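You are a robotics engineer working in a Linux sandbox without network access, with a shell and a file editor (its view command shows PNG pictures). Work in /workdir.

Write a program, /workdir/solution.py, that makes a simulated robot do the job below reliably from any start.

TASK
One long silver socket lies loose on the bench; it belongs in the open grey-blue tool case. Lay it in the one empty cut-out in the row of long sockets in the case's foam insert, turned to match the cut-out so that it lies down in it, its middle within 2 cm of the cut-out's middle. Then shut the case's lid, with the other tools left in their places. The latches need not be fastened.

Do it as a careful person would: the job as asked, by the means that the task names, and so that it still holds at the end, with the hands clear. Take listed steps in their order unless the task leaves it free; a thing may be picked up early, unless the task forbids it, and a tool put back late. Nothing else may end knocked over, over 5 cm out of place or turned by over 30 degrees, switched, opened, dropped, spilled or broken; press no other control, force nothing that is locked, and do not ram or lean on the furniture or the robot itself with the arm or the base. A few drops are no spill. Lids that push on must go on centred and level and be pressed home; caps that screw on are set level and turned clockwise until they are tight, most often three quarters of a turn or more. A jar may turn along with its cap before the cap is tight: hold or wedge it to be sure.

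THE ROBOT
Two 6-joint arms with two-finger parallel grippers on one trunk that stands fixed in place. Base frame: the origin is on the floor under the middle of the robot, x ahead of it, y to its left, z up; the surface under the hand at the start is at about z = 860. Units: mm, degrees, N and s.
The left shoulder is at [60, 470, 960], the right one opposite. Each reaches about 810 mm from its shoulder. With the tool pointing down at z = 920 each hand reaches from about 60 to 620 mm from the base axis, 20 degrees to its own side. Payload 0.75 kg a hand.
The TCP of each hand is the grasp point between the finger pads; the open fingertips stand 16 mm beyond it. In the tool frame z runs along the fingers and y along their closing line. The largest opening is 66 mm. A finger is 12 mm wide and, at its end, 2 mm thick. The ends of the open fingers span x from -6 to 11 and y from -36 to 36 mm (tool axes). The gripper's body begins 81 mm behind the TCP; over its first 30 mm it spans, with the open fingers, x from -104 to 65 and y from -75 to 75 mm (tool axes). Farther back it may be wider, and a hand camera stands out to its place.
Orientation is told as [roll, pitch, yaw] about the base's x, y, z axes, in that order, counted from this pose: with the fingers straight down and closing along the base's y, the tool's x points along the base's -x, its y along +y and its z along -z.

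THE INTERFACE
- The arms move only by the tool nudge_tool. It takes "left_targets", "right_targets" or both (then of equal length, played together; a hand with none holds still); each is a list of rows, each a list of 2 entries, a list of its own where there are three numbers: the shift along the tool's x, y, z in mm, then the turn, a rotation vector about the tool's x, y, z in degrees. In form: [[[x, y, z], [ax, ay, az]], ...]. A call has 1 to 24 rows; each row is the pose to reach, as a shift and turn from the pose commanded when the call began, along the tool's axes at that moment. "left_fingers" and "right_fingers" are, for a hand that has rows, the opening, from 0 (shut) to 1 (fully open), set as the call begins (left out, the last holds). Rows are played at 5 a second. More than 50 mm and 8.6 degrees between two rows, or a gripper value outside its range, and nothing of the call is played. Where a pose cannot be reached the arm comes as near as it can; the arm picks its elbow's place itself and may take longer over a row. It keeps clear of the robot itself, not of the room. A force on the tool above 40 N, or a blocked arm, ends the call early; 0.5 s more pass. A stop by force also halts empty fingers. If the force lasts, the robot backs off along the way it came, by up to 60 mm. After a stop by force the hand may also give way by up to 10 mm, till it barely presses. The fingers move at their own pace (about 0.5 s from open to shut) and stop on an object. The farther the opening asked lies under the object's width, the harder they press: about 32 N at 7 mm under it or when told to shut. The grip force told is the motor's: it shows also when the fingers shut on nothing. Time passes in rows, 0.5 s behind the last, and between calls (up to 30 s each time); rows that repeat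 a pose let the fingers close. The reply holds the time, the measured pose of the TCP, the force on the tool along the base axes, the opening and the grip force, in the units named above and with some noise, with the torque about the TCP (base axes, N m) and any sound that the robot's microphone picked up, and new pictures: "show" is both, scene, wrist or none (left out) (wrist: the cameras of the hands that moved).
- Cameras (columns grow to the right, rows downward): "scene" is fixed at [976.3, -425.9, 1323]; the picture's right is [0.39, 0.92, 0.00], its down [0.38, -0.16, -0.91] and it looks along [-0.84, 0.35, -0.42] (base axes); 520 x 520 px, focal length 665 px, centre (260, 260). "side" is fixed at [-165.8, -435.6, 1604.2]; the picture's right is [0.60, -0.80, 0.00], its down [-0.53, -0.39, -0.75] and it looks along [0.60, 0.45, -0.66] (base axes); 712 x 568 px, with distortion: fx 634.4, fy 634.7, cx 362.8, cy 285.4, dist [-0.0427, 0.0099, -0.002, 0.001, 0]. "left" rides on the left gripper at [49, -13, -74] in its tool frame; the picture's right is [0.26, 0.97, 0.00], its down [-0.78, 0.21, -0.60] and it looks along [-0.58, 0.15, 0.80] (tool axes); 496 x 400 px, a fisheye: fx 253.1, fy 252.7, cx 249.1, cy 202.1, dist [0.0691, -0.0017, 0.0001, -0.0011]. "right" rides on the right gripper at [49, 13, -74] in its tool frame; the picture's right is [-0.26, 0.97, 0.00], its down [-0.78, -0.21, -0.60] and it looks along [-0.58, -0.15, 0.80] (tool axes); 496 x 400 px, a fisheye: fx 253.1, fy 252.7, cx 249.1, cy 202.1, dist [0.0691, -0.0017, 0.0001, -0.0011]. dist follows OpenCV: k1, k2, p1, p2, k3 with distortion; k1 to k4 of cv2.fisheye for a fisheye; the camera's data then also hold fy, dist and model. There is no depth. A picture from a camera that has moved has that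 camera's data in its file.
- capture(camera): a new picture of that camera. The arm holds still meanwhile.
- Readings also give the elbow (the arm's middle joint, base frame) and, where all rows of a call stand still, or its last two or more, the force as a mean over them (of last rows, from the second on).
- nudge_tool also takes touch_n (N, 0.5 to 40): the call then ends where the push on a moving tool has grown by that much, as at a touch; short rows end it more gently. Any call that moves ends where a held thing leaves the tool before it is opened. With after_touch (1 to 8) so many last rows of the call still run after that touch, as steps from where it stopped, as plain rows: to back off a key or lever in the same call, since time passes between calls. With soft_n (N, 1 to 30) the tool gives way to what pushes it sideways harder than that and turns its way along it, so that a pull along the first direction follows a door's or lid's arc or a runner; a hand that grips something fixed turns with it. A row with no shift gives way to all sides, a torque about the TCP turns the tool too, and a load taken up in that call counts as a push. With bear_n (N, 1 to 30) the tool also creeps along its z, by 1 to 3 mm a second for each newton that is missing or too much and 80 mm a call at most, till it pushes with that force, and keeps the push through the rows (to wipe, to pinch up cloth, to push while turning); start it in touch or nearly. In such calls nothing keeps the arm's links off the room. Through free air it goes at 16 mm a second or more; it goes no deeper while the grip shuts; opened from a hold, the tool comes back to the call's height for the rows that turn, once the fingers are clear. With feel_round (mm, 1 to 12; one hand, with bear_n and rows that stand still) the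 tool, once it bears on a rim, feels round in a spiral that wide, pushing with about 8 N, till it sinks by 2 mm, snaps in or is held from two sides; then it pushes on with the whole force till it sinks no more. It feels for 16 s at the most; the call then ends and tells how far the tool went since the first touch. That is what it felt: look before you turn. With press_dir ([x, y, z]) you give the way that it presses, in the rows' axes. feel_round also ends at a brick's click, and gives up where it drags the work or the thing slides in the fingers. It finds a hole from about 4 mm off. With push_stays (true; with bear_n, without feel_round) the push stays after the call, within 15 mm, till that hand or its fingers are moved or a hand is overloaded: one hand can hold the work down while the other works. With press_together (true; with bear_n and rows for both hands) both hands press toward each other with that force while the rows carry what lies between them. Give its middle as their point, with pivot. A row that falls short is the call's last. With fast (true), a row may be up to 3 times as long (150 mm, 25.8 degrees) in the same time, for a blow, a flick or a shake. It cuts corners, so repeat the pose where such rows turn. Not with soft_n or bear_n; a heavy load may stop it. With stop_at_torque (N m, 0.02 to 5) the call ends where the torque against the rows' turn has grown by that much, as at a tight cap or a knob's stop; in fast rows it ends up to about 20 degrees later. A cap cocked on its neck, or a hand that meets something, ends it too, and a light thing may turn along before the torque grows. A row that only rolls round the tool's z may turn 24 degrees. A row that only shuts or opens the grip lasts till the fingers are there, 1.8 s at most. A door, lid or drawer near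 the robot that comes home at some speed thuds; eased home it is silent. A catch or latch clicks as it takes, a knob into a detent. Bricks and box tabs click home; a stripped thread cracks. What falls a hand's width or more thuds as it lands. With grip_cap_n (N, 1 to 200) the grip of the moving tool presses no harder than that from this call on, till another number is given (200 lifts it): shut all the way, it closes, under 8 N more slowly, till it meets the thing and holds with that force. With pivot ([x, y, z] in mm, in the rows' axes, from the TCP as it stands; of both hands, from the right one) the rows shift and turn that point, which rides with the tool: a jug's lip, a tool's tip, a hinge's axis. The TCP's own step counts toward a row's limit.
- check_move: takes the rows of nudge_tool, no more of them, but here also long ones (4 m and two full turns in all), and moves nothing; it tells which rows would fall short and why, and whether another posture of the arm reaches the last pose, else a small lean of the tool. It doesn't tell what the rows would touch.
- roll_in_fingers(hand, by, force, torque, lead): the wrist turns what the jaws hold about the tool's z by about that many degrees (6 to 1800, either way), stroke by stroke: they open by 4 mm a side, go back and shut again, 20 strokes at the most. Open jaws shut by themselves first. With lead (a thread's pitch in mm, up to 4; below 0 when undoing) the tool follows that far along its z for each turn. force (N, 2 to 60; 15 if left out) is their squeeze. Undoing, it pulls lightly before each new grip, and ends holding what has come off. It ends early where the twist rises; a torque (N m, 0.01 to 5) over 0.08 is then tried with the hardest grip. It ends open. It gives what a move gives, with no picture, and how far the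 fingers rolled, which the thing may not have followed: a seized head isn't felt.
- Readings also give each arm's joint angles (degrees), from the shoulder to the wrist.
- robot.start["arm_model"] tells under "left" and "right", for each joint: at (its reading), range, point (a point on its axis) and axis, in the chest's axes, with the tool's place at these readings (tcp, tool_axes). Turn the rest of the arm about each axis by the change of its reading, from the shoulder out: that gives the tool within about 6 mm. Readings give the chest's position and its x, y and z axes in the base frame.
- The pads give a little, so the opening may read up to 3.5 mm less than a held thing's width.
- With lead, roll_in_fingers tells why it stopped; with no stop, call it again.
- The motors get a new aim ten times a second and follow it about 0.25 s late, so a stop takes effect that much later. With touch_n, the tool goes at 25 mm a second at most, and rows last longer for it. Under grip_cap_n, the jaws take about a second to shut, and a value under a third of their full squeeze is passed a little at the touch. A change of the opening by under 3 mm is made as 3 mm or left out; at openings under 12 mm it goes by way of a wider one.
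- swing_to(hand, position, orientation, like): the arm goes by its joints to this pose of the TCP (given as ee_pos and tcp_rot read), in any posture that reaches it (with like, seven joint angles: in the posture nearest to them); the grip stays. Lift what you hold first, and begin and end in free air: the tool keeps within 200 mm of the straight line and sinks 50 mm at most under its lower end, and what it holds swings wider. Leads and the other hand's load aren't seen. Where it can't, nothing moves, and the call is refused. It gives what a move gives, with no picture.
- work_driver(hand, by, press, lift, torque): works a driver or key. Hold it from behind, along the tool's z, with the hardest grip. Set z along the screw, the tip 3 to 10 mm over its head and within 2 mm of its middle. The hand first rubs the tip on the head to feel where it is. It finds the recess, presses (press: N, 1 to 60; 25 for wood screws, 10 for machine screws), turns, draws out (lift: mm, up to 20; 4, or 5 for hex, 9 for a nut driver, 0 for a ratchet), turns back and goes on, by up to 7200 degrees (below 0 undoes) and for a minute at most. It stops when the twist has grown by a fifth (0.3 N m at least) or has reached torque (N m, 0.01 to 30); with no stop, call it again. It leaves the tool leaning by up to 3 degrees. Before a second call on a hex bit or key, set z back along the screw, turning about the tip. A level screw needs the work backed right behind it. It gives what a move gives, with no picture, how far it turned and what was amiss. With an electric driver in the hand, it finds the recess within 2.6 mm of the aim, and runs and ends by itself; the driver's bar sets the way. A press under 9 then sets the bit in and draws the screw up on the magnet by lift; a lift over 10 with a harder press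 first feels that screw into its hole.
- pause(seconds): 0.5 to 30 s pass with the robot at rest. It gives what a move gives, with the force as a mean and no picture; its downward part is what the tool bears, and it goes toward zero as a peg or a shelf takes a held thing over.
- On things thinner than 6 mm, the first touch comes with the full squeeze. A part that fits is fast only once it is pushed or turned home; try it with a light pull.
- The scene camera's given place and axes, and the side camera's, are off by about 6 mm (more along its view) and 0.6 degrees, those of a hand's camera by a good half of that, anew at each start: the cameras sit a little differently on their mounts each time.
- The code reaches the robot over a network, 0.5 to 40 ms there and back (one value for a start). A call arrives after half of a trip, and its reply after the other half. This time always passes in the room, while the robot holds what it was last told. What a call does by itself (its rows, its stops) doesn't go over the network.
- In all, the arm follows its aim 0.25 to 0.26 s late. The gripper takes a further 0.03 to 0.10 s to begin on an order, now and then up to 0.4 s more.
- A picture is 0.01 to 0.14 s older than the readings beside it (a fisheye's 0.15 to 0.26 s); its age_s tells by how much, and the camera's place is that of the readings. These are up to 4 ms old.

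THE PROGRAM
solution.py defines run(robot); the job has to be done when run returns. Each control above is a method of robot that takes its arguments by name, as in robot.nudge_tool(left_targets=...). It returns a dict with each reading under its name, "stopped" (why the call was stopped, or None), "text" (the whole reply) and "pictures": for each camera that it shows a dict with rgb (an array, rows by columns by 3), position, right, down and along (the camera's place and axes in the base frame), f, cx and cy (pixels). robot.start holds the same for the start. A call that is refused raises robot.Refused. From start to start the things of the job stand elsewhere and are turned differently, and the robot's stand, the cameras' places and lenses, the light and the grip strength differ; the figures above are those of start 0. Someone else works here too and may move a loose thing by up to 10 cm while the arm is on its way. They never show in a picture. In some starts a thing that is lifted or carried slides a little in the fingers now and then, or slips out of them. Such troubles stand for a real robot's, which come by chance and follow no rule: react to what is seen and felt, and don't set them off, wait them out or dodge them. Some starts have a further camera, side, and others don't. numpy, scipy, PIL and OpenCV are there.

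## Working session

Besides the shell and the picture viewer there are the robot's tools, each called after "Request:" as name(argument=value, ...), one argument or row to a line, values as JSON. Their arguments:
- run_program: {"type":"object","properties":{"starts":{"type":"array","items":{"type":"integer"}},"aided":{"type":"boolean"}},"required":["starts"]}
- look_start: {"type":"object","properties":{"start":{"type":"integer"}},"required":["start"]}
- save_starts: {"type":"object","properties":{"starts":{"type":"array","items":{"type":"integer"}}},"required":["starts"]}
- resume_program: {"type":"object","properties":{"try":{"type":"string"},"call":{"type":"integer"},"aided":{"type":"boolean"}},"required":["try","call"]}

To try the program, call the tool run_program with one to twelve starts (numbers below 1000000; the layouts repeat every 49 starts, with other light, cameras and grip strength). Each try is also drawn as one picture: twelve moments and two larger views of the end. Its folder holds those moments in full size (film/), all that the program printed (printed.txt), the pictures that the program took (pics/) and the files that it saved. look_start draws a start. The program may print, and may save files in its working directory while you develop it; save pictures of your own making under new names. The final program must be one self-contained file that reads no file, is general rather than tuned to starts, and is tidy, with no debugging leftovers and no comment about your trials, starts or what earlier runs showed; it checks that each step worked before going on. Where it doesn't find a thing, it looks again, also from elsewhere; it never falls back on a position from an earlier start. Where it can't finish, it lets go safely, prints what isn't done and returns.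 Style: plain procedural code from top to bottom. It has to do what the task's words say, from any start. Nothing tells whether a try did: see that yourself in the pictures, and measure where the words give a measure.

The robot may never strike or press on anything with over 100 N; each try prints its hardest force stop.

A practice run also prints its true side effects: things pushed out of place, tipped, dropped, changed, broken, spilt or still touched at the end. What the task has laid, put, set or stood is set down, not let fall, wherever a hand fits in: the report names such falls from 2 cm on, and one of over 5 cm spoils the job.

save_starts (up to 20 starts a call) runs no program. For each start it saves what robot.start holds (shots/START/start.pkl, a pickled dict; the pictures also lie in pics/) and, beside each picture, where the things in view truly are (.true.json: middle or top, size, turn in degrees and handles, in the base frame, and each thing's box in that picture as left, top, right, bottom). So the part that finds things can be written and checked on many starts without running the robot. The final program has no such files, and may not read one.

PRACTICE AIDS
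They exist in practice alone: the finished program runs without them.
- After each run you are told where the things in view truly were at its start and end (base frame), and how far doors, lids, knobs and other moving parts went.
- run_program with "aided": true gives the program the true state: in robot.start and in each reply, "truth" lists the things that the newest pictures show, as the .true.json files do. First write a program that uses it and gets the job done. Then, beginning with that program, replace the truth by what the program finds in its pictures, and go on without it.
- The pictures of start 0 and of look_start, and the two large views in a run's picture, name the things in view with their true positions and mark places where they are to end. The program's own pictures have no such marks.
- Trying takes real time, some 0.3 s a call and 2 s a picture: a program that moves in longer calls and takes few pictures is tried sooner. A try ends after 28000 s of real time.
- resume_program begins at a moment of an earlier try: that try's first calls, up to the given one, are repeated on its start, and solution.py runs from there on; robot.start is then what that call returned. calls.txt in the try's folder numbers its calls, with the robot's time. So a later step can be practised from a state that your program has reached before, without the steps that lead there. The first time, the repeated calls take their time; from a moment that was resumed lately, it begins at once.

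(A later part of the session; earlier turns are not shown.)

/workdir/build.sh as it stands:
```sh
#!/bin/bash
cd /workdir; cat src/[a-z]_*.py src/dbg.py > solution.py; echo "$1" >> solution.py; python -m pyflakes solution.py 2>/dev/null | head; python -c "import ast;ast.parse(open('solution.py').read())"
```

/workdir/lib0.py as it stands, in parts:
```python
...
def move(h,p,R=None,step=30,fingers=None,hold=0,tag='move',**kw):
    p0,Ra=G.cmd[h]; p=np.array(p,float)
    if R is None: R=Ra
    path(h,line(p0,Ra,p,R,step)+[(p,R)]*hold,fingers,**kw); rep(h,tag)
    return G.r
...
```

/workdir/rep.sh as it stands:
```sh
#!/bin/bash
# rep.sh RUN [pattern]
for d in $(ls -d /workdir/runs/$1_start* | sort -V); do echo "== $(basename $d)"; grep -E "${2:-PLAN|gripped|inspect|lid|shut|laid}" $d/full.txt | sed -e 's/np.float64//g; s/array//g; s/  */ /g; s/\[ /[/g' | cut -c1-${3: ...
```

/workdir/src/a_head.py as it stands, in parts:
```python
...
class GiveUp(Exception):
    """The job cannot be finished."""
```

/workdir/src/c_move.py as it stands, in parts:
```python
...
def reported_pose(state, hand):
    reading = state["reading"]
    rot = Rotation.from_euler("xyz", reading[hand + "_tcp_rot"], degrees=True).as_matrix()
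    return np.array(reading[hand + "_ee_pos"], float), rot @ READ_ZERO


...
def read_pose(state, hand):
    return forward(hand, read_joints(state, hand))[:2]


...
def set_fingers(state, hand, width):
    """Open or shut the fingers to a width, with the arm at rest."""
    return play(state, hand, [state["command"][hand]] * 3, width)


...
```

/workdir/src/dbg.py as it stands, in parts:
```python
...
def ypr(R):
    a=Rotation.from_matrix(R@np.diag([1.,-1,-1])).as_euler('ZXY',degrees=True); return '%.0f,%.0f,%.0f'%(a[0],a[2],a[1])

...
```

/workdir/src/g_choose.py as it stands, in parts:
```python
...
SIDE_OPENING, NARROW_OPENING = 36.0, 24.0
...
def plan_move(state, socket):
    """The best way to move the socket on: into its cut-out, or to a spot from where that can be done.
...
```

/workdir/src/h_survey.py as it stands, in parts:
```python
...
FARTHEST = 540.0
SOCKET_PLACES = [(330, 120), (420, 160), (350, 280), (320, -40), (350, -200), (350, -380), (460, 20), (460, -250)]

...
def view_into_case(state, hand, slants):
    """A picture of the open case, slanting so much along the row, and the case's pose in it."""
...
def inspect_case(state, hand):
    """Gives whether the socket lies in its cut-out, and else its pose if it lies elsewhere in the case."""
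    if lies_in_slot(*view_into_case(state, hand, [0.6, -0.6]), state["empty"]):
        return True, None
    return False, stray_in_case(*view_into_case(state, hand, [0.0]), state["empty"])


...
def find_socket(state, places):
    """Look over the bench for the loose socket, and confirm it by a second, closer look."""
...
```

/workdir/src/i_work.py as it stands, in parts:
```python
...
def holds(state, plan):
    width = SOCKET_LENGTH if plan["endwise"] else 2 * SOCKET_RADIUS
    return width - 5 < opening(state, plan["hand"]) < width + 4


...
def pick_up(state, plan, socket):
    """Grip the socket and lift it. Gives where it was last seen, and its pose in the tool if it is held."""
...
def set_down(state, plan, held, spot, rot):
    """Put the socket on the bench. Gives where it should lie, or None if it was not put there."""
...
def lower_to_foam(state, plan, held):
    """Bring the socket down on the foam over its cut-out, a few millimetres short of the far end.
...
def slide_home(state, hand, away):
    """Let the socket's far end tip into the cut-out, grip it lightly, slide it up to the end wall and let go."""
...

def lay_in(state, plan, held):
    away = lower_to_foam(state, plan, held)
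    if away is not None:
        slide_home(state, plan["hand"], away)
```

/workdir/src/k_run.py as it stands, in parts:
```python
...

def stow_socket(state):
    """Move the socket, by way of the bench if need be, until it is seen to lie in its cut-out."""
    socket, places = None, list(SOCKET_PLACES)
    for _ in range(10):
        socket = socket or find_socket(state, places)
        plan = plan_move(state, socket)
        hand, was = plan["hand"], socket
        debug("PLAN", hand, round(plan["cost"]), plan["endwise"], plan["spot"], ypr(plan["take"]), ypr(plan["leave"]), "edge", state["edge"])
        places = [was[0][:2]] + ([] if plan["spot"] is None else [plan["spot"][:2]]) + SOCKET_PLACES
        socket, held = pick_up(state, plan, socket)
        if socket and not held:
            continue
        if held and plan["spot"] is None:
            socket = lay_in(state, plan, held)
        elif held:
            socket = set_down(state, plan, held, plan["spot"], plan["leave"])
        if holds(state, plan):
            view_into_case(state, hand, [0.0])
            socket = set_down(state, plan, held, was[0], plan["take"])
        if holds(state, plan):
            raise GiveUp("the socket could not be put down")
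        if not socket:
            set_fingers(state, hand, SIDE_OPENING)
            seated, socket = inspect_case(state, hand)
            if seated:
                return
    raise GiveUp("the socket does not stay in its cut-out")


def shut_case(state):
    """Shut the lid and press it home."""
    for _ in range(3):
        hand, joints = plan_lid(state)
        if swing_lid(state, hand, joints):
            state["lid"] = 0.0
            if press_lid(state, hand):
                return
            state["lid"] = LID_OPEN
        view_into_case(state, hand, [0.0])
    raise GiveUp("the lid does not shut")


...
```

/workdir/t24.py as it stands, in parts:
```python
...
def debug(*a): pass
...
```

Request:
run_program(
  starts=[51,58,65,72],
)

```text
start 51: the program ran to its end; ended at 227 s after 131 calls; force stops 0; side effects: none; picture: runs/020_start51/film.png
truly, at the start (base frame, mm): 10 mm deep socket middle [335.0, 50.0, 867.0], turned -90.0 degrees; tool case foam top [431.0, -309.0, 874.0], turned -110.0 degrees; tool case lid middle [519.0, -341.0, 933.0], turned to 105.0 degrees (shut 0.0, open 105.0); tool case right latch middle [507.0, -388.0, 1006.0], turned to 80.0 degrees (shut 0.0, open 80.0); tool case left latch middle [540.0, -298.0, 1006.0], turned to 80.0 degrees (shut 0.0, open 80.0); 6 mm deep socket middle [378.0, -389.0, 872.0], turned -110.0 degrees; 7 mm deep socket middle [387.0, -364.0, 872.0], turned -110.0 degrees; 8 mm deep socket middle [396.0, -339.0, 872.0], turned -110.0 degrees; universal joint tip middle [435.0, -405.0, 872.0], turned to 0.0 degrees (shut 0.0, open 40.0); universal joint cross middle [439.0, -396.0, 872.0], turned to 0.0 degrees (shut 0.0, open 40.0); universal joint middle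 [442.0, -386.0, 872.0], turned -3.0 degrees; 9 mm deep socket middle [405.0, -314.0, 872.0], turned -110.0 degrees; tool case middle [429.0, -308.0, 872.0], turned -110.0 degrees; 11 mm deep socket middle [424.0, -263.0, 874.0], turned -110.0 degrees; tee handle head middle [458.0, -273.0, 875.0], slid to -0.0 (shut 0.0, open 47.0); sliding tee handle middle [458.0, -273.0, 872.0], turned -110.0 degrees
truly, at the end (base frame, mm): 10 mm deep socket middle [419.0, -288.0, 873.0], turned -110.0 degrees; tool case foam top [435.0, -309.0, 874.0], turned -110.0 degrees; tool case lid middle [435.0, -309.0, 904.0], turned to -0.0 degrees (shut 0.0, open 105.0); tool case right latch middle [352.0, -329.0, 890.0], turned to 79.7 degrees (shut 0.0, open 80.0); 6 mm deep socket middle [383.0, -386.0, 872.0], turned -110.0 degrees; 7 mm deep socket middle [392.0, -361.0, 872.0], turned -110.0 degrees; 8 mm deep socket middle [401.0, -337.0, 872.0], turned -110.0 degrees; universal joint tip middle [439.0, -405.0, 872.0], turned to 0.0 degrees (shut 0.0, open 40.0); universal joint cross middle [442.0, -396.0, 872.0], turned to -0.0 degrees (shut 0.0, open 40.0); universal joint middle [446.0, -386.0, 872.0], turned -111.0 degrees; 9 mm deep socket middle [410.0, -312.0, 872.0], turned -110.0 degrees; tool case left latch middle [385.0, -239.0, 890.0], turned to 79.7 degrees (shut 0.0, open 80.0); tool case middle [434.0, -308.0, 872.0], turned -110.0 degrees; 11 mm deep socket middle [428.0, -262.0, 873.0], turned -110.0 degrees; tee handle head middle [463.0, -273.0, 875.0], slid to -0.0 (shut 0.0, open 47.0); sliding tee handle middle [463.0, -273.0, 872.0], turned -110.0 degrees
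truly, parts that move: tool case lid turns from 0 (shut) to 105 (open) degrees: 105 at the start, -0 to 105 on the way, -0 at the end; tool case right latch turns from 0 (shut) to 80 (open) degrees: 80 at the start, 79.7 to 80 on the way, 79.7 at the end; tool case left latch turns from 0 (shut) to 80 (open) degrees: 80 at the start, 79.7 to 80 on the way, 79.7 at the end; universal joint tip turns from 0 (shut) to 40 (open) degrees: 0 at the start, 0 to 0 on the way, 0 at the end; universal joint cross turns from 0 (shut) to 40 (open) degrees: 0 at the start, 0 to 0 on the way, -0 at the end; tee handle head slides from 0 (shut) to 47 (open) mm: -0 at the start, -0 to -0 on the way, -0 at the end; breaker bar head turns from 0 (shut) to 90 (open) degrees: -0 at the start, -0 to -0 on the way, -0 at the end; ratchet drive square turns from 0 (shut) to 360 (open) degrees: -0 at the start, -0 to -0 on the way, -0 at the end

start 58: the program ran to its end; ended at 251 s after 137 calls; force stops 0; side effects: none; picture: runs/020_start58/film.png
truly, at the start (base frame, mm): 10 mm deep socket middle [385.0, 50.0, 867.0], turned -90.0 degrees; tool case foam top [474.0, -223.0, 874.0], turned -31.0 degrees; tool case lid middle [522.0, -143.0, 933.0], turned to 105.0 degrees (shut 0.0, open 105.0); 9 mm deep socket middle [474.0, -249.0, 872.0], turned -32.0 degrees; 8 mm deep socket middle [496.0, -263.0, 872.0], turned -32.0 degrees; 7 mm deep socket middle [519.0, -276.0, 872.0], turned -31.0 degrees; 11 mm deep socket middle [427.0, -221.0, 874.0], turned -31.0 degrees; 6 mm deep socket middle [542.0, -290.0, 872.0], turned -31.0 degrees; 12 mm deep socket middle [406.0, -208.0, 874.0], turned -31.0 degrees; tool case middle [473.0, -225.0, 872.0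], turned -31.0 degrees; 13 mm deep socket middle [384.0, -195.0, 875.0], turned -31.0 degrees; tee handle head middle [444.0, -189.0, 875.0], slid to -0.0 (shut 0.0, open 47.0); tool case right latch middle [566.0, -164.0, 1006.0], turned to 80.0 degrees (shut 0.0, open 80.0); sliding tee handle middle [444.0, -189.0, 872.0], turned -31.0 degrees; tool case left latch middle [484.0, -114.0, 1006.0], turned to 80.0 degrees (shut 0.0, open 80.0); parts tray middle [600.0, 335.0, 870.0], turned -94.0 degrees
truly, at the end (base frame, mm): 10 mm deep socket middle [446.0, -236.0, 873.0], turned -31.0 degrees; tool case foam top [470.0, -224.0, 874.0], turned -31.0 degrees; tool case lid middle [470.0, -224.0, 904.0], turned to -0.0 degrees (shut 0.0, open 105.0); tool case left latch middle [392.0, -260.0, 890.0], turned to 79.7 degrees (shut 0.0, open 80.0); tool case right latch middle [474.0, -310.0, 890.0], turned to 79.7 degrees (shut 0.0, open 80.0); 11 mm deep socket middle [424.0, -222.0, 874.0], turned -31.0 degrees; 12 mm deep socket middle [401.0, -208.0, 874.0], turned -31.0 degrees; 13 mm deep socket middle [380.0, -195.0, 875.0], turned -31.0 degrees; 9 mm deep socket middle [469.0, -249.0, 872.0], turned -31.0 degrees; 8 mm deep socket middle [492.0, -263.0, 872.0], turned -31.0 degrees; 7 mm deep socket middle [514.0, -277.0, 872.0], turned -32.0 degrees; tool case middle [469.0, -226.0, 872.0], turned -31.0 degrees; tee handle head middle [441.0, -191.0, 875.0], slid to -0.0 (shut 0.0, open 47.0); sliding tee handle middle [441.0, -191.0, 872.0], turned -31.0 degrees; 6 mm deep socket middle [537.0, -290.0, 872.0], turned -32.0 degrees; spinner handle middle [467.0, -181.0, 877.0], turned -122.0 degrees
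truly, parts that move: tool case lid turns from 0 (shut) to 105 (open) degrees: 105 at the start, -0 to 105 on the way, -0 at the end; tee handle head slides from 0 (shut) to 47 (open) mm: -0 at the start, -0 to -0 on the way, -0 at the end; tool case right latch turns from 0 (shut) to 80 (open) degrees: 80 at the start, 79.7 to 80 on the way, 79.7 at the end; tool case left latch turns from 0 (shut) to 80 (open) degrees: 80 at the start, 79.7 to 80 on the way, 79.7 at the end; breaker bar head turns from 0 (shut) to 90 (open) degrees: -0 at the start, -0 to -0 on the way, -0 at the end; ratchet drive square turns from 0 (shut) to 360 (open) degrees: -0 at the start, -0 to -0 on the way, -0 at the end; ratchet reversing dial turns from -25 (shut) to 25 (open) degrees: 25 at the start, 25 to 25 on the way, 25 at the end; universal joint cross turns from 0 (shut) to 40 (open) degrees: 0 at the start, 0 to 0 on the way, -0 at the end

start 65: the program ran to its end; ended at 228 s after 124 calls; force stops 0; side effects: none; picture: runs/020_start65/film.png
truly, at the start (base frame, mm): 10 mm deep socket middle [335.0, 100.0, 867.0], turned -90.0 degrees; tool case foam top [425.0, -102.0, 874.0], turned -155.0 degrees; tool case lid middle [464.0, -186.0, 933.0], turned to 105.0 degrees (shut 0.0, open 105.0); tool case right latch middle [423.0, -211.0, 1006.0], turned to 80.0 degrees (shut 0.0, open 80.0); 6 mm deep socket middle [332.0, -121.0, 872.0], turned -155.0 degrees; 7 mm deep socket middle [356.0, -110.0, 872.0], turned -155.0 degrees; universal joint tip middle [360.0, -173.0, 872.0], turned to 0.0 degrees (shut 0.0, open 40.0); universal joint cross middle [369.0, -169.0, 872.0], turned to 0.0 degrees (shut 0.0, open 40.0); 8 mm deep socket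 middle [380.0, -99.0, 872.0], turned -155.0 degrees; universal joint middle [379.0, -164.0, 872.0], turned -47.0 degrees; tool case left latch middle [510.0, -171.0, 1006.0], turned to 80.0 degrees (shut 0.0, open 80.0); 9 mm deep socket middle [404.0, -87.0, 872.0], turned -155.0 degrees; tool case middle [424.0, -101.0, 872.0], turned -155.0 degrees; 11 mm deep socket middle [453.0, -65.0, 874.0], turned -155.0 degrees; tee handle head middle [470.0, -96.0, 875.0], slid to -0.0 (shut 0.0, open 47.0); sliding tee handle middle [470.0, -96.0, 872.0], turned -155.0 degrees
truly, at the end (base frame, mm): 10 mm deep socket middle [432.0, -77.0, 873.0], turned -156.0 degrees; tool case foam top [428.0, -104.0, 874.0], turned -155.0 degrees; tool case lid middle [428.0, -104.0, 904.0], turned to -0.0 degrees (shut 0.0, open 105.0); universal joint tip middle [362.0, -174.0, 872.0], turned to 0.0 degrees (shut 0.0, open 40.0); universal joint cross middle [372.0, -170.0, 872.0], turned to -0.0 degrees (shut 0.0, open 40.0); parts tray middle [550.0, 385.0, 870.0], turned -94.0 degrees; universal joint middle [381.0, -166.0, 872.0], turned -156.0 degrees; 6 mm deep socket middle [335.0, -122.0, 872.0], turned -155.0 degrees; 7 mm deep socket middle [359.0, -111.0, 872.0], turned -155.0 degrees; 8 mm deep socket middle [384.0, -99.0, 872.0], turned -155.0 degrees; tool case middle [428.0, -102.0, 872.0], turned -155.0 degrees; 9 mm deep socket middle [408.0, -88.0, 872.0], turned -155.0 degrees; tool case right latch middle [355.0, -59.0, 890.0], turned to 79.7 degrees (shut 0.0, open 80.0); microfibre cloth middle [620.0, -561.0, 866.0], its own corners [[508.0, -482.0, 863.0], [534.0, -655.0, 863.0], [731.0, -638.0, 864.0], [706.0, -453.0, 863.0]], 95% lying open; spinner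 handle middle [466.0, -125.0, 877.0], turned 115.0 degrees; stop bracket middle [640.0, 527.0, 885.0], turned -90.0 degrees
truly, parts that move: tool case lid turns from 0 (shut) to 105 (open) degrees: 105 at the start, -0 to 105 on the way, -0 at the end; tool case right latch turns from 0 (shut) to 80 (open) degrees: 80 at the start, 79.7 to 80 on the way, 79.7 at the end; universal joint tip turns from 0 (shut) to 40 (open) degrees: 0 at the start, 0 to 0 on the way, 0 at the end; universal joint cross turns from 0 (shut) to 40 (open) degrees: 0 at the start, 0 to 0 on the way, -0 at the end; tool case left latch turns from 0 (shut) to 80 (open) degrees: 80 at the start, 79.7 to 80 on the way, 79.7 at the end; tee handle head slides from 0 (shut) to 47 (open) mm: -0 at the start, -0 to -0 on the way, -0 at the end; breaker bar head turns from 0 (shut) to 90 (open) degrees: -0 at the start, -0 to -0 on the way, -0 at the end; ratchet drive square turns from 0 (shut) to 360 (open) degrees: -0 at the start, -0 to -0 on the way, -0 at the end

start 72: the program ran to its end; ended at 199 s after 124 calls; force stops 0; side effects: none; picture: runs/020_start72/film.png
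truly, at the start (base frame, mm): 10 mm deep socket middle [335.0, 50.0, 867.0], turned -90.0 degrees; tool case foam top [429.0, -248.0, 874.0], turned -79.0 degrees; tool case lid middle [520.0, -230.0, 933.0], turned to 105.0 degrees (shut 0.0, open 105.0); tool case right latch middle [535.0, -276.0, 1006.0], turned to 80.0 degrees (shut 0.0, open 80.0); tool case left latch middle [516.0, -182.0, 1006.0], turned to 80.0 degrees (shut 0.0, open 80.0); 8 mm deep socket middle [415.0, -291.0, 872.0], turned -79.0 degrees; 9 mm deep socket middle [410.0, -265.0, 872.0], turned -79.0 degrees; 7 mm deep socket middle [420.0, -317.0, 872.0], turned -79.0 degrees; 6 mm deep socket middle [425.0, -343.0, 872.0], turned -79.0 degrees; 11 mm deep socket middle [399.0, -212.0, 874.0], turned -79.0 degrees; tool case middle [427.0, -248.0, 872.0], turned -79.0 degrees; 12 mm deep socket middle [394.0, -188.0, 874.0], turned -79.0 degrees; tee handle head middle [434.0, -203.0, 875.0], slid to -0.0 (shut 0.0, open 47.0); 13 mm deep socket middle [389.0, -162.0, 875.0], turned -79.0 degrees; sliding tee handle middle [434.0, -203.0, 872.0], turned -79.0 degrees; universal joint middle [478.0, -308.0, 872.0], turned 29.0 degrees
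truly, at the end (base frame, mm): 10 mm deep socket middle [408.0, -237.0, 873.0], turned -80.0 degrees; tool case foam top [433.0, -246.0, 874.0], turned -79.0 degrees; tool case lid middle [433.0, -246.0, 904.0], turned to -0.0 degrees (shut 0.0, open 105.0); tool case right latch middle [373.0, -307.0, 890.0], turned to 79.6 degrees (shut 0.0, open 80.0); 6 mm deep socket middle [429.0, -340.0, 872.0], turned -79.0 degrees; 7 mm deep socket middle [424.0, -314.0, 872.0], turned -79.0 degrees; 8 mm deep socket middle [419.0, -288.0, 872.0], turned -79.0 degrees; tool case left latch middle [354.0, -213.0, 890.0], turned to 79.6 degrees (shut 0.0, open 80.0); 9 mm deep socket middle [414.0, -262.0, 872.0], turned -79.0 degrees; tool case middle [431.0, -247.0, 872.0], turned -79.0 degrees; 11 mm deep socket middle [403.0, -210.0, 874.0], turned -79.0 degrees; parts tray middle [550.0, 335.0, 870.0], turned -94.0 degrees; 12 mm deep socket middle [398.0, -186.0, 874.0], turned -79.0 degrees; tee handle head middle [438.0, -201.0, 875.0], slid to -0.0 (shut 0.0, open 47.0); sliding tee handle middle [438.0, -201.0, 872.0], turned -79.0 degrees; 13 mm deep socket middle [393.0, -160.0, 875.0], turned -79.0 degrees
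truly, parts that move: tool case lid turns from 0 (shut) to 105 (open) degrees: 105 at the start, -0 to 105 on the way, -0 at the end; tool case right latch turns from 0 (shut) to 80 (open) degrees: 80 at the start, 79.6 to 80 on the way, 79.6 at the end; tool case left latch turns from 0 (shut) to 80 (open) degrees: 80 at the start, 79.6 to 80 on the way, 79.6 at the end; tee handle head slides from 0 (shut) to 47 (open) mm: -0 at the start, -0 to -0 on the way, -0 at the end; universal joint tip turns from 0 (shut) to 40 (open) degrees: 0 at the start, 0 to 0 on the way, 0 at the end; universal joint cross turns from 0 (shut) to 40 (open) degrees: 0 at the start, 0 to 0 on the way, -0 at the end; breaker bar head turns from 0 (shut) to 90 (open) degrees: -0 at the start, -0 to -0 on the way, -0 at the end; ratchet drive square turns from 0 (shut) to 360 (open) degrees: -0 at the start, -0 to -0 on the way, -0 at the end
```

```bash
cd /workdir && ./rep.sh 020 "FAKE|PLAN|gripped|slot|lid gap|case|sight" 150 | sed -n 1,140p | grep -vE "^\[[1-7]\] "
```

```text
== 020_start51
[8] PLAN right 16 False None -0,-25,5 -20,-25,0 edge 224.0
[11] gripped 13.2 [-1. 1.9 11.2]
[11] FAKE case [-46. -25.3 0. ]
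[12] case [0.17, 0.12, 0.16] [-0.7 5.1 -1.8] [-0.8 0.1 0.7]
[13] sight right True 3 0.08 0.67 [409.6 -242.8 848.4] [7. -7.7 -113.9]
[13] sight right False 3 0.79 0.56 [424.8 -304.2 858.8] [0.2 -2.3 -110.6]
[14] sight right True 3 0.83 0.89 [424.9 -302.7 860.3] [-1.5 -1.1 -110.3]
[14] PLAN right 19 False None -3,-25,5 -20,-25,0 edge 224.0
[17] gripped 13.2 [-2. 2.2 10.7]
[18] case [0.82, 0.53, 0.82] [5.2 4.6 -2. ] [-0.4 -0. -0.8]
[19] case [0.76, 0.46, 0.76] [3.1 6. -1.3] [-0.3 0.1 -0.9]
[20] case [0.76, 0.46, 0.76] [2.9 5.8 -1.6] [-0.2 0. -0.7]
[22] sight right True 3 0.8 0.94 [437. -299.7 865.7] [-0.7 1.3 -110.5]
[22] slot -1 1.02 shift -0.2 [-25.5 25.5 -25.5 26. -25. 25.5] aside -1.8 eye [123.8 -37.5 206.6]
[23] sight right True 3 0.86 0.5 [436.3 -300.8 861.7] [3. -0.7 -110.4]
[24] case [0.06, 0.08, 0.06] [-16.2 3.2 0.8] [-0.1 -0.1 -2.5]
[24] lid gap True 2.0
== 020_start58
[8] PLAN right 23 False None -0,-20,10 59,-20,0 edge 276.0
[11] gripped 13.2 [-2.2 1.9 10.9]
[11] FAKE case [-25.8 -24. 0. ]
[12] case [0.17, 0.04, 0.17] [-0.1 9.4 -3.3] [-0.7 1.1 1.1]
[13] sight right True 3 0.27 1.0 [438.3 -230.4 848.1] [-16.4 0.3 -34.3]
[13] sight right False 3 0.73 0.89 [468.9 -226.8 855.9] [-1.6 0.1 -30.9]
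[13] PLAN right 25 False None -4,-25,10 59,-25,0 edge 276.0
[16] gripped 12.8 [-0.1 3.2 11.8]
[17] case [0.74, 0.74, 0.47] [-4.2 4.1 -0.5] [-0.2 0.4 0.6]
[18] case [0.7, 0.7, 0.43] [-4.3 4.3 0.1] [-0.3 0.3 0.7]
[19] case [0.7, 0.7, 0.43] [-3.8 4.4 0.5] [-0.2 0.3 0.6]
[21] sight right True 3 0.77 0.97 [470.8 -226.6 863.2] [0.7 -0.9 -31.6]
[21] slot -1 1.09 shift -0.9 [-26.5 25.5 -25.5 26.5 -25.5 26. ] aside 0.6 eye [-119.3 -16.2 206.5]
[22] sight right True 3 0.82 0.67 [465.1 -223.8 861. ] [-1.2 -1.2 -30.2]
[23] case [0.02, 0.09, 0.09] [-15. 0. -0.7] [-0.5 0.8 1.2]
[23] lid gap True 0.1
== 020_start65
[9] PLAN left 34 False None -179,30,0 116,30,0 edge 236.0
[12] gripped 13.2 [2.3 1.4 11.3]
[12] FAKE case [-53.3 -33. 0. ]
[13] case [-0.01, -0.03, 0.04] [17.2 -4.6 0.9] [-0.2 -0.7 -0.4]
[14] sight left True 3 0.42 1.0 [475.7 -72.7 859.9] [-1.1 -1.3 -155.2]
[14] sight left False 3 0.65 1.0 [427.1 -92. 862.2] [-0.9 0.4 -154.5]
[14] PLAN left 33 False None 1,-35,0 -65,-35,-8 edge 236.0
[17] gripped 13.2 [-1.7 -0.7 10.5]
[18] case [0.72, 0.49, 0.4] [-0.7 0.9 0. ] [0.2 -0.9 -0.4]
[19] case [0.74, 0.74, 0.42] [-0.8 1.1 0. ] [0.6 -0.5 -0.3]
[20] case [0.74, 0.74, 0.44] [-0.9 0.9 -0.1] [0.5 -0.6 -0.4]
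[22] sight left True 3 0.81 0.86 [432.7 -94.9 863. ] [-0.4 -0.3 -155.3]
[23] sight right True 3 0.77 0.94 [432.4 -101. 856.5] [-0.6 2.5 -155.4]
[23] slot 0 1.0 shift -0.1 [-26. 25.5 -26. 25.5 -25.5 25.5] aside -1.8 eye [119.5 -21.8 203.8]
[24] sight right True 3 0.78 0.58 [434.4 -100.5 861.6] [-0. -0.8 -154.8]
[25] case [0.07, 0.03, 0.08] [17.3 4.5 -0. ] [0.4 0.3 -1.1]
[25] lid gap True 7.9
== 020_start72
[8] PLAN right 14 False None 1,-20,5 11,-20,0 edge 220.0
[11] gripped 13.2 [-0.8 -0.5 11.2]
[11] FAKE case [70.8 -8.7 0. ]
[12] case [0.13, 0.19, 0.13] [-17.7 10.4 -4. ] [1. -0.4 -1.4]
[13] sight right True 3 0.15 1.0 [413.7 -338.2 858.5] [2.2 -1.9 -75.6]
[13] sight right False 3 0.82 1.0 [417.1 -258.2 855.8] [-2.2 0.4 -80.7]
[13] PLAN right 16 False None -1,-25,5 9,-25,0 edge 220.0
[16] gripped 13.2 [1.1 0.9 12.2]
[17] case [0.83, 0.83, 0.55] [-1.5 -0.4 -2.3] [-1. 0.2 0.3]
[18] case [0.78, 0.78, 0.52] [-3.4 0.7 -1.9] [-1.1 0.1 0.3]
[19] case [0.79, 0.79, 0.54] [-2.8 1.2 -1.6] [-1.1 -0.1 0.3]
[21] sight right True 3 0.86 0.92 [419.2 -249.8 864.3] [1.4 -1.8 -80.6]
[21] slot 1 1.04 shift -0.1 [-27.5 25. -27.5 25.5 -27.5 25. ] aside 2.1 eye [-116.4 6.9 200.9]
[22] sight right True 3 0.88 0.5 [419.3 -242. 863.9] [1.4 2. -79.5]
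[23] case [0.05, 0.04, 0.1] [11. 6.6 1.9] [0.4 0.2 -0.5]
[23] lid gap True 1.1
```

```bash
cd /workdir && python - <<'EOF'
import glob,re
import numpy as np
best=[];second=[];shut=[]
for d in sorted(glob.glob('runs/01[6-9]_*')+glob.glob('runs/020_*')):
    try: L=open(d+'/full.txt').read().split('\n')
    except: continue
    for i,l in enumerate(L):
        m=re.match(r'\[(\d+)\] case \[([^\]]*)\]',l)
        if m:
            s=[float(x) for x in m.group(2).replace('np.float64','').split(',')]
            nxt=L[i+1] if i+1<len(L) else ''
            if 'press' in nxt: shut.append(max(s))
            elif max(s)>0.3:
                best.append((max(s),d,m.group(1)))
                o=[x for x in s if x<max(s)-0.1]
                if o: second.append(max(o))
best.sort(); print(best[:12]); print(len(best)); print(sorted(second)[-15:]); print(sorted(shut)[-5:])
EOF
```

```text
[(0.56, 'runs/019_start63', '16'), (0.59, 'runs/017_start735052', '15'), (0.59, 'runs/019_start50', '17'), (0.6, 'runs/017_start735052', '14'), (0.6, 'runs/018_start54', '21'), (0.6, 'runs/018_start54', '22'), (0.61, 'runs/016_start27', '17'), (0.61, 'runs/018_start54', '20'), (0.62, 'runs/019_start50', '16'), (0.62, 'runs/019_start63', '15'), (0.63, 'runs/016_start27', '15'), (0.64, 'runs/016_start27', '16')]
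90
[0.51, 0.52, 0.52, 0.52, 0.52, 0.52, 0.53, 0.53, 0.54, 0.54, 0.54, 0.54, 0.55, 0.55, 0.55]
[0.1, 0.1, 0.1, 0.11, 0.11]
```

```bash
cd /workdir && mkdir -p old/src4 && cp src/* old/src4/ && python - <<'EOF'
import re
p='src/k_run.py'; s=open(p).read()
a=s.index('def stow_socket'); b=s.index('def shut_case')
s=s[:a]+'''def stow_socket(state):
    """Move the socket, by way of the bench if need be, until it is seen to lie in its cut-out."""
    socket, places = None, SEARCH_PLACES
    for _ in range(10):
        socket = socket or find_socket(state, places)
        plan = plan_move(state, socket)
        debug("PLAN", plan["hand"], round(plan["cost"]), plan["endwise"], plan["spot"], ypr(plan["take"]), ypr(plan["leave"]), "edge", state["edge"])
        places = [place[:2] for place in (socket[0], plan["spot"]) if place is not None] + SEARCH_PLACES
        socket = move_socket(state, plan, socket)
        if not socket:
            set_fingers(state, plan["hand"], SIDE_OPENING)
            seated, socket = inspect_case(state, plan["hand"])
            if seated:
                return
    raise GiveUp("the socket does not stay in its cut-out")


'''+s[b:]
open(p,'w').write(s)
p='src/i_work.py'; s=open(p).read()
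a=s.index('def lay_in')
s=s[:a]+'''def move_socket(state, plan, socket):
    """Carry out one planned move. Gives where the socket should lie then, or None if it has to be looked for.

    A socket that cannot be brought to its goal goes back to where it was.
    """
    hand, laid = plan["hand"], None
    seen, held = pick_up(state, plan, socket)
    if not held:
        return seen
    if plan["spot"] is None:
        away = lower_to_foam(state, plan, held)
        if away is not None:
            slide_home(state, hand, away)
    else:
        laid = set_down(state, plan, held, plan["spot"], plan["leave"])
    if holds(state, plan):
        view_into_case(state, hand, [0.0])
        laid = set_down(state, plan, held, socket[0], plan["take"])
    if holds(state, plan):
        raise GiveUp("the socket could not be put down")
    return laid


'''
open(p,'w').write(s)
p='src/h_survey.py'; s=open(p).read()
s=s.replace('SOCKET_PLACES','SEARCH_PLACES'); open(p,'w').write(s)
EOF
cat > extra_stop.py <<'EOF'
_play=play
_N={'n':0}
def play(state, hand, commands, width=None):
    robot=state['robot']; _N['n']+=1
    if 'rng' not in _N: _N['rng']=np.random.default_rng(int(abs(robot.start['right_ee_pos'][0]*10))); _N['left']=3
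    low=read_pose(state,hand)[0][2]<960
    if low and _N['left'] and _N['rng'].random()<0.07:
        _N['left']-=1
        class W:
            Refused=robot.Refused
            def nudge_tool(self,**k):
                key=hand+'_targets'; k[key]=k[key][:max(1,len(k[key])//2)]
                r=dict(robot.nudge_tool(**k)); r['stopped']='emulated'; return r
            def swing_to(self,**k):
                a=reported_pose(state,hand)[0]
                r=robot.swing_to(**k)
                debug('SWING',a,'moved',np.array(r[hand+'_ee_pos'])-a,'dt',round(r['time_s']-state['reading']['time_s'],1),'force',r[hand+'_ft_force'],'w',r[hand+'_gripper_width'])
                return r
        import traceback
        debug('STOP',[f.name for f in traceback.extract_stack()][-5:-1])
        state['robot']=W()
        try: return _play(state,hand,commands,width)
        finally: state['robot']=robot
    return _play(state,hand,commands,width)
EOF
./build.sh "$(cat extra_stop.py)"
```

```text
(no output)
```

Request:
run_program(
  starts=[55,62,69,76,81],
)

```text
start 55: the program ran to its end; ended at 220 s after 139 calls; force stops 0; side effects: none; picture: runs/021_start55/film.png
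truly, at the start (base frame, mm): 10 mm deep socket middle [335.0, 100.0, 867.0], turned -90.0 degrees; tool case foam top [442.0, -277.0, 874.0], turned -52.0 degrees; tool case lid middle [515.0, -219.0, 933.0], turned to 105.0 degrees (shut 0.0, open 105.0); tool case right latch middle [549.0, -254.0, 1006.0], turned to 80.0 degrees (shut 0.0, open 80.0); 7 mm deep socket middle [465.0, -343.0, 872.0], turned -52.0 degrees; 6 mm deep socket middle [482.0, -364.0, 872.0], turned -52.0 degrees; 8 mm deep socket middle [449.0, -322.0, 872.0], turned -52.0 degrees; 9 mm deep socket middle [433.0, -301.0, 872.0], turned -52.0 degrees; tool case left latch middle [489.0, -179.0, 1006.0], turned to 80.0 degrees (shut 0.0, open 80.0); tool case middle [441.0, -278.0, 872.0], turned -52.0 degrees; 11 mm deep socket middle [399.0, -259.0, 874.0], turned -52.0 degrees; universal joint cross middle [520.0, -316.0, 872.0], turned to 0.0 degrees (shut 0.0, open 40.0); universal joint middle [513.0, -308.0, 872.0], turned 56.0 degrees; universal joint tip middle [526.0, -324.0, 872.0], turned to 0.0 degrees (shut 0.0, open 40.0); 12 mm deep socket middle [384.0, -239.0, 874.0], turned -52.0 degrees; tee handle head middle [426.0, -235.0, 875.0], slid to -0.0 (shut 0.0, open 47.0)
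truly, at the end (base frame, mm): 10 mm deep socket middle [418.0, -279.0, 873.0], turned -50.0 degrees; tool case foam top [443.0, -276.0, 874.0], turned -50.0 degrees; tool case lid middle [443.0, -276.0, 904.0], turned to -0.0 degrees (shut 0.0, open 105.0); tool case right latch middle [419.0, -358.0, 890.0], turned to 79.6 degrees (shut 0.0, open 80.0); tool case left latch middle [357.0, -285.0, 890.0], turned to 79.6 degrees (shut 0.0, open 80.0); 9 mm deep socket middle [433.0, -299.0, 872.0], turned -50.0 degrees; 8 mm deep socket middle [450.0, -320.0, 872.0], turned -50.0 degrees; 7 mm deep socket middle [468.0, -341.0, 872.0], turned -50.0 degrees; 11 mm deep socket middle [399.0, -259.0, 873.0], turned -50.0 degrees; 6 mm deep socket middle [485.0, -361.0, 872.0], turned -50.0 degrees; 12 mm deep socket middle [382.0, -238.0, 874.0], turned -50.0 degrees; tool case middle [441.0, -277.0, 872.0], turned -50.0 degrees; 13 mm deep socket middle [365.0, -218.0, 875.0], turned -50.0 degrees; tee handle head middle [426.0, -234.0, 875.0], slid to -0.0 (shut 0.0, open 47.0); sliding tee handle middle [426.0, -234.0, 872.0], turned -50.0 degrees; spinner handle middle [453.0, -234.0, 877.0], turned -140.0 degrees
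truly, parts that move: tool case lid turns from 0 (shut) to 105 (open) degrees: 105 at the start, -0 to 105 on the way, -0 at the end; tool case right latch turns from 0 (shut) to 80 (open) degrees: 80 at the start, 79.6 to 80 on the way, 79.6 at the end; tool case left latch turns from 0 (shut) to 80 (open) degrees: 80 at the start, 79.6 to 80 on the way, 79.6 at the end; universal joint cross turns from 0 (shut) to 40 (open) degrees: 0 at the start, 0 to 0 on the way, -0 at the end; universal joint tip turns from 0 (shut) to 40 (open) degrees: 0 at the start, 0 to 0 on the way, -0 at the end; tee handle head slides from 0 (shut) to 47 (open) mm: -0 at the start, -0 to -0 on the way, -0 at the end; ratchet drive square turns from 0 (shut) to 360 (open) degrees: -0 at the start, -0 to -0 on the way, -0 at the end; breaker bar head turns from 0 (shut) to 90 (open) degrees: -0 at the start, -0 to -0 on the way, -0 at the end

start 62: the program ran to its end; ended at 266 s after 171 calls; force stops 0; side effects: none; picture: runs/021_start62/film.png
truly, at the start (base frame, mm): 10 mm deep socket middle [335.0, 50.0, 867.0], turned -90.0 degrees; tool case foam top [348.0, -277.0, 874.0], turned -130.0 degrees; tool case lid middle [420.0, -337.0, 933.0], turned to 105.0 degrees (shut 0.0, open 105.0); tool case right latch middle [393.0, -377.0, 1006.0], turned to 80.0 degrees (shut 0.0, open 80.0); tool case left latch middle [454.0, -303.0, 1006.0], turned to 80.0 degrees (shut 0.0, open 80.0); universal joint tip middle [319.0, -369.0, 872.0], turned to 0.0 degrees (shut 0.0, open 40.0); universal joint middle [333.0, -353.0, 872.0], turned -22.0 degrees; 6 mm deep socket middle [272.0, -334.0, 872.0], turned -130.0 degrees; 7 mm deep socket middle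 [288.0, -314.0, 872.0], turned -130.0 degrees; 8 mm deep socket middle [306.0, -293.0, 872.0], turned -130.0 degrees; 9 mm deep socket middle [322.0, -273.0, 872.0], turned -130.0 degrees; tool case middle [347.0, -276.0, 872.0], turned -130.0 degrees; tee handle head middle [386.0, -253.0, 875.0], slid to -0.0 (shut 0.0, open 47.0); spinner handle middle [391.0, -280.0, 877.0], turned 140.0 degrees; sliding tee handle middle [386.0, -253.0, 872.0], turned -130.0 degrees; 11 mm deep socket middle [357.0, -231.0, 874.0], turned -130.0 degrees
truly, at the end (base frame, mm): 10 mm deep socket middle [344.0, -256.0, 873.0], turned -127.0 degrees; tool case foam top [354.0, -281.0, 874.0], turned -128.0 degrees; tool case lid middle [354.0, -281.0, 904.0], turned to -0.0 degrees (shut 0.0, open 105.0); universal joint tip middle [328.0, -372.0, 872.0], turned to 0.0 degrees (shut 0.0, open 40.0); 6 mm deep socket middle [279.0, -340.0, 872.0], turned -128.0 degrees; 7 mm deep socket middle [295.0, -318.0, 872.0], turned -129.0 degrees; tool case right latch middle [268.0, -274.0, 890.0], turned to 79.7 degrees (shut 0.0, open 80.0); 8 mm deep socket middle [311.0, -298.0, 872.0], turned -128.0 degrees; 9 mm deep socket middle [328.0, -277.0, 872.0], turned -128.0 degrees; tool case middle [352.0, -280.0, 872.0], turned -128.0 degrees; sliding tee handle middle [390.0, -256.0, 872.0], turned -126.0 degrees; spinner handle middle [399.0, -284.0, 877.0], turned 143.0 degrees; 11 mm deep socket middle [361.0, -236.0, 874.0], turned -128.0 degrees; tool case left latch middle [327.0, -199.0, 890.0], turned to 79.7 degrees (shut 0.0, open 80.0); 12 mm deep socket middle [378.0, -215.0, 874.0], turned -128.0 degrees; 13 mm deep socket middle [393.0, -193.0, 875.0], turned -128.0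 degrees
truly, parts that move: tool case lid turns from 0 (shut) to 105 (open) degrees: 105 at the start, -0 to 105 on the way, -0 at the end; tool case right latch turns from 0 (shut) to 80 (open) degrees: 80 at the start, 79.7 to 80 on the way, 79.7 at the end; tool case left latch turns from 0 (shut) to 80 (open) degrees: 80 at the start, 79.7 to 80 on the way, 79.7 at the end; universal joint tip turns from 0 (shut) to 40 (open) degrees: 0 at the start, 0 to 0 on the way, 0 at the end; tee handle head slides from 0 (shut) to 47 (open) mm: -0 at the start, -0 to -0 on the way, 0 at the end; universal joint cross turns from 0 (shut) to 40 (open) degrees: 0 at the start, 0 to 0 on the way, -0 at the end; breaker bar head turns from 0 (shut) to 90 (open) degrees: -0 at the start, -0 to -0 on the way, -0 at the end; ratchet drive square turns from 0 (shut) to 360 (open) degrees: -0 at the start, -0 to -0 on the way, -0 at the end

start 69: the program ran to its end; ended at 167 s after 97 calls; force stops 0; side effects: none; picture: runs/021_start69/film.png
truly, at the start (base frame, mm): 10 mm deep socket middle [335.0, 150.0, 867.0], turned -90.0 degrees; tool case foam top [410.0, 25.0, 874.0], turned -164.0 degrees; tool case lid middle [436.0, -65.0, 933.0], turned to 105.0 degrees (shut 0.0, open 105.0); tool case right latch middle [391.0, -83.0, 1006.0], turned to 80.0 degrees (shut 0.0, open 80.0); tool case left latch middle [483.0, -56.0, 1006.0], turned to 80.0 degrees (shut 0.0, open 80.0); universal joint tip middle [334.0, -35.0, 872.0], turned to 0.0 degrees (shut 0.0, open 40.0); universal joint cross middle [344.0, -32.0, 872.0], turned to 0.0 degrees (shut 0.0, open 40.0); universal joint middle [354.0, -29.0, 872.0], turned -57.0 degrees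; 6 mm deep socket middle [315.0, 21.0, 872.0], turned -164.0 degrees; 7 mm deep socket middle [340.0, 28.0, 872.0], turned -164.0 degrees; 8 mm deep socket middle [366.0, 36.0, 872.0], turned -165.0 degrees; 9 mm deep socket middle [391.0, 43.0, 872.0], turned -165.0 degrees; tool case middle [410.0, 27.0, 872.0], turned -164.0 degrees; tee handle head middle [455.0, 24.0, 875.0], slid to -0.0 (shut 0.0, open 47.0); spinner handle middle [444.0, -2.0, 877.0], turned 106.0 degrees; sliding tee handle middle [455.0, 24.0, 872.0], turned -164.0 degrees
truly, at the end (base frame, mm): 10 mm deep socket middle [421.0, 46.0, 873.0], turned -164.0 degrees; tool case foam top [413.0, 21.0, 874.0], turned -164.0 degrees; tool case lid middle [413.0, 21.0, 904.0], turned to -0.0 degrees (shut 0.0, open 105.0); parts tray middle [550.0, 435.0, 870.0], turned -94.0 degrees; microfibre cloth middle [620.0, -511.0, 866.0], its own corners [[508.0, -432.0, 863.0], [534.0, -605.0, 863.0], [731.0, -588.0, 864.0], [706.0, -403.0, 863.0]], 95% lying open; tool case left latch middle [440.0, 103.0, 890.0], turned to 79.7 degrees (shut 0.0, open 80.0); tool case right latch middle [347.0, 77.0, 890.0], turned to 79.7 degrees (shut 0.0, open 80.0); breaker bar head middle [576.0, 211.0, 866.0], turned to -0.0 degrees (shut 0.0, open 90.0)
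truly, parts that move: tool case lid turns from 0 (shut) to 105 (open) degrees: 105 at the start, -0 to 105 on the way, -0 at the end; tool case right latch turns from 0 (shut) to 80 (open) degrees: 80 at the start, 79.7 to 80 on the way, 79.7 at the end; tool case left latch turns from 0 (shut) to 80 (open) degrees: 80 at the start, 79.7 to 80 on the way, 79.7 at the end; universal joint tip turns from 0 (shut) to 40 (open) degrees: 0 at the start, 0 to 0 on the way, 0 at the end; universal joint cross turns from 0 (shut) to 40 (open) degrees: 0 at the start, 0 to 0 on the way, -0 at the end; tee handle head slides from 0 (shut) to 47 (open) mm: -0 at the start, -0 to -0 on the way, -0 at the end; breaker bar head turns from 0 (shut) to 90 (open) degrees: -0 at the start, -0 to -0 on the way, -0 at the end

start 76: the program ran to its end; ended at 314 s after 203 calls; force stops 0; side effects: none; picture: runs/021_start76/film.png
truly, at the start (base frame, mm): 10 mm deep socket middle [335.0, 100.0, 867.0], turned -90.0 degrees; tool case foam top [397.0, -198.0, 874.0], turned -53.0 degrees; tool case lid middle [471.0, -142.0, 933.0], turned to 105.0 degrees (shut 0.0, open 105.0); tool case left latch middle [447.0, -101.0, 1006.0], turned to 80.0 degrees (shut 0.0, open 80.0); 6 mm deep socket middle [435.0, -286.0, 872.0], turned -53.0 degrees; 7 mm deep socket middle [419.0, -264.0, 872.0], turned -53.0 degrees; tool case right latch middle [504.0, -177.0, 1006.0], turned to 80.0 degrees (shut 0.0, open 80.0); 8 mm deep socket middle [403.0, -243.0, 872.0], turned -53.0 degrees; 13 mm deep socket middle [324.0, -138.0, 875.0], turned -53.0 degrees; 9 mm deep socket middle [387.0, -222.0, 872.0], turned -53.0 degrees; spinner handle middle [410.0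, -157.0, 877.0], turned -143.0 degrees; 12 mm deep socket middle [340.0, -159.0, 874.0], turned -53.0 degrees; tool case middle [396.0, -199.0, 872.0], turned -53.0 degrees; universal joint tip middle [480.0, -247.0, 872.0], turned to 0.0 degrees (shut 0.0, open 40.0); universal joint middle [468.0, -231.0, 872.0], turned 54.0 degrees; 11 mm deep socket middle [355.0, -179.0, 874.0], turned -53.0 degrees
truly, at the end (base frame, mm): 10 mm deep socket middle [375.0, -196.0, 873.0], turned -53.0 degrees; tool case foam top [402.0, -194.0, 874.0], turned -53.0 degrees; tool case lid middle [402.0, -194.0, 904.0], turned to -0.0 degrees (shut 0.0, open 105.0); tool case right latch middle [374.0, -275.0, 890.0], turned to 79.7 degrees (shut 0.0, open 80.0); tool case left latch middle [316.0, -199.0, 890.0], turned to 79.7 degrees (shut 0.0, open 80.0); 6 mm deep socket middle [440.0, -281.0, 872.0], turned -53.0 degrees; 7 mm deep socket middle [423.0, -259.0, 872.0], turned -53.0 degrees; 8 mm deep socket middle [407.0, -238.0, 872.0], turned -53.0 degrees; 9 mm deep socket middle [392.0, -217.0, 872.0], turned -53.0 degrees; parts tray middle [550.0, 385.0, 870.0], turned -94.0 degrees; tool case middle [400.0, -195.0, 872.0], turned -53.0 degrees; 11 mm deep socket middle [360.0, -175.0, 874.0], turned -53.0 degrees; 12 mm deep socket middle [343.0, -154.0, 874.0], turned -53.0 degrees; sliding tee handle middle [387.0, -152.0, 872.0], turned -53.0 degrees; 13 mm deep socket middle [327.0, -133.0, 875.0], turned -53.0 degrees; spinner handle middle [415.0, -152.0, 877.0], turned -143.0 degrees
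truly, parts that move: tool case lid turns from 0 (shut) to 105 (open) degrees: 105 at the start, -0 to 105 on the way, -0 at the end; tool case left latch turns from 0 (shut) to 80 (open) degrees: 80 at the start, 79.7 to 80 on the way, 79.7 at the end; tool case right latch turns from 0 (shut) to 80 (open) degrees: 80 at the start, 79.7 to 80 on the way, 79.7 at the end; universal joint tip turns from 0 (shut) to 40 (open) degrees: 0 at the start, 0 to 0 on the way, 0 at the end; tee handle head slides from 0 (shut) to 47 (open) mm: -0 at the start, -0 to -0 on the way, -0 at the end; universal joint cross turns from 0 (shut) to 40 (open) degrees: 0 at the start, 0 to 0 on the way, -0 at the end; breaker bar head turns from 0 (shut) to 90 (open) degrees: -0 at the start, -0 to -0 on the way, -0 at the end; ratchet drive square turns from 0 (shut) to 360 (open) degrees: -0 at the start, -0 to -0 on the way, -0 at the end

start 81: the program ran to its end; ended at 224 s after 142 calls; force stops 0; side effects: none; picture: runs/021_start81/film.png
truly, at the start (base frame, mm): 10 mm deep socket middle [335.0, 100.0, 867.0], turned -90.0 degrees; tool case foam top [391.0, -110.0, 874.0], turned -91.0 degrees; tool case lid middle [484.0, -112.0, 933.0], turned to 105.0 degrees (shut 0.0, open 105.0); tool case right latch middle [488.0, -160.0, 1006.0], turned to 80.0 degrees (shut 0.0, open 80.0); tool case left latch middle [490.0, -64.0, 1006.0], turned to 80.0 degrees (shut 0.0, open 80.0); 7 mm deep socket middle [368.0, -176.0, 872.0], turned -91.0 degrees; 8 mm deep socket middle [368.0, -149.0, 872.0], turned -91.0 degrees; 6 mm deep socket middle [367.0, -202.0, 872.0], turned -91.0 degrees; 9 mm deep socket middle [368.0, -123.0, 872.0], turned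 -91.0 degrees; 13 mm deep socket middle [370.0, -18.0, 875.0], turned -91.0 degrees; tool case middle [389.0, -110.0, 872.0], turned -91.0 degrees; 11 mm deep socket middle [369.0, -69.0, 874.0], turned -91.0 degrees; universal joint middle [427.0, -179.0, 872.0], turned 16.0 degrees; universal joint tip middle [426.0, -200.0, 872.0], turned to 0.0 degrees (shut 0.0, open 40.0); 12 mm deep socket middle [370.0, -44.0, 874.0], turned -91.0 degrees; tee handle head middle [405.0, -67.0, 875.0], slid to -0.0 (shut 0.0, open 47.0)
truly, at the end (base frame, mm): 10 mm deep socket middle [371.0, -94.0, 873.0], turned -91.0 degrees; tool case foam top [393.0, -109.0, 874.0], turned -91.0 degrees; tool case lid middle [393.0, -109.0, 904.0], turned to -0.0 degrees (shut 0.0, open 105.0); 6 mm deep socket middle [369.0, -201.0, 872.0], turned -91.0 degrees; parts tray middle [550.0, 385.0, 870.0], turned -94.0 degrees; tool case right latch middle [321.0, -155.0, 890.0], turned to 79.7 degrees (shut 0.0, open 80.0); 7 mm deep socket middle [369.0, -175.0, 872.0], turned -91.0 degrees; 8 mm deep socket middle [370.0, -148.0, 872.0], turned -92.0 degrees; 9 mm deep socket middle [370.0, -122.0, 872.0], turned -92.0 degrees; tool case middle [391.0, -109.0, 872.0], turned -91.0 degrees; tool case left latch middle [323.0, -59.0, 890.0], turned to 79.7 degrees (shut 0.0, open 80.0); microfibre cloth middle [620.0, -560.0, 866.0], its own corners [[508.0, -482.0, 863.0], [534.0, -655.0, 863.0], [731.0, -638.0, 864.0], [706.0, -453.0, 863.0]], 95% lying open
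truly, parts that move: tool case lid turns from 0 (shut) to 105 (open) degrees: 105 at the start, -0 to 105 on the way, -0 at the end; tool case right latch turns from 0 (shut) to 80 (open) degrees: 80 at the start, 79.7 to 80 on the way, 79.7 at the end; tool case left latch turns from 0 (shut) to 80 (open) degrees: 80 at the start, 79.7 to 80 on the way, 79.7 at the end; universal joint tip turns from 0 (shut) to 40 (open) degrees: 0 at the start, 0 to 0 on the way, 0 at the end; tee handle head slides from 0 (shut) to 47 (open) mm: -0 at the start, -0 to -0 on the way, -0 at the end; universal joint cross turns from 0 (shut) to 40 (open) degrees: 0 at the start, 0 to 0 on the way, -0 at the end; breaker bar head turns from 0 (shut) to 90 (open) degrees: -0 at the start, -0 to -0 on the way, -0 at the end
```

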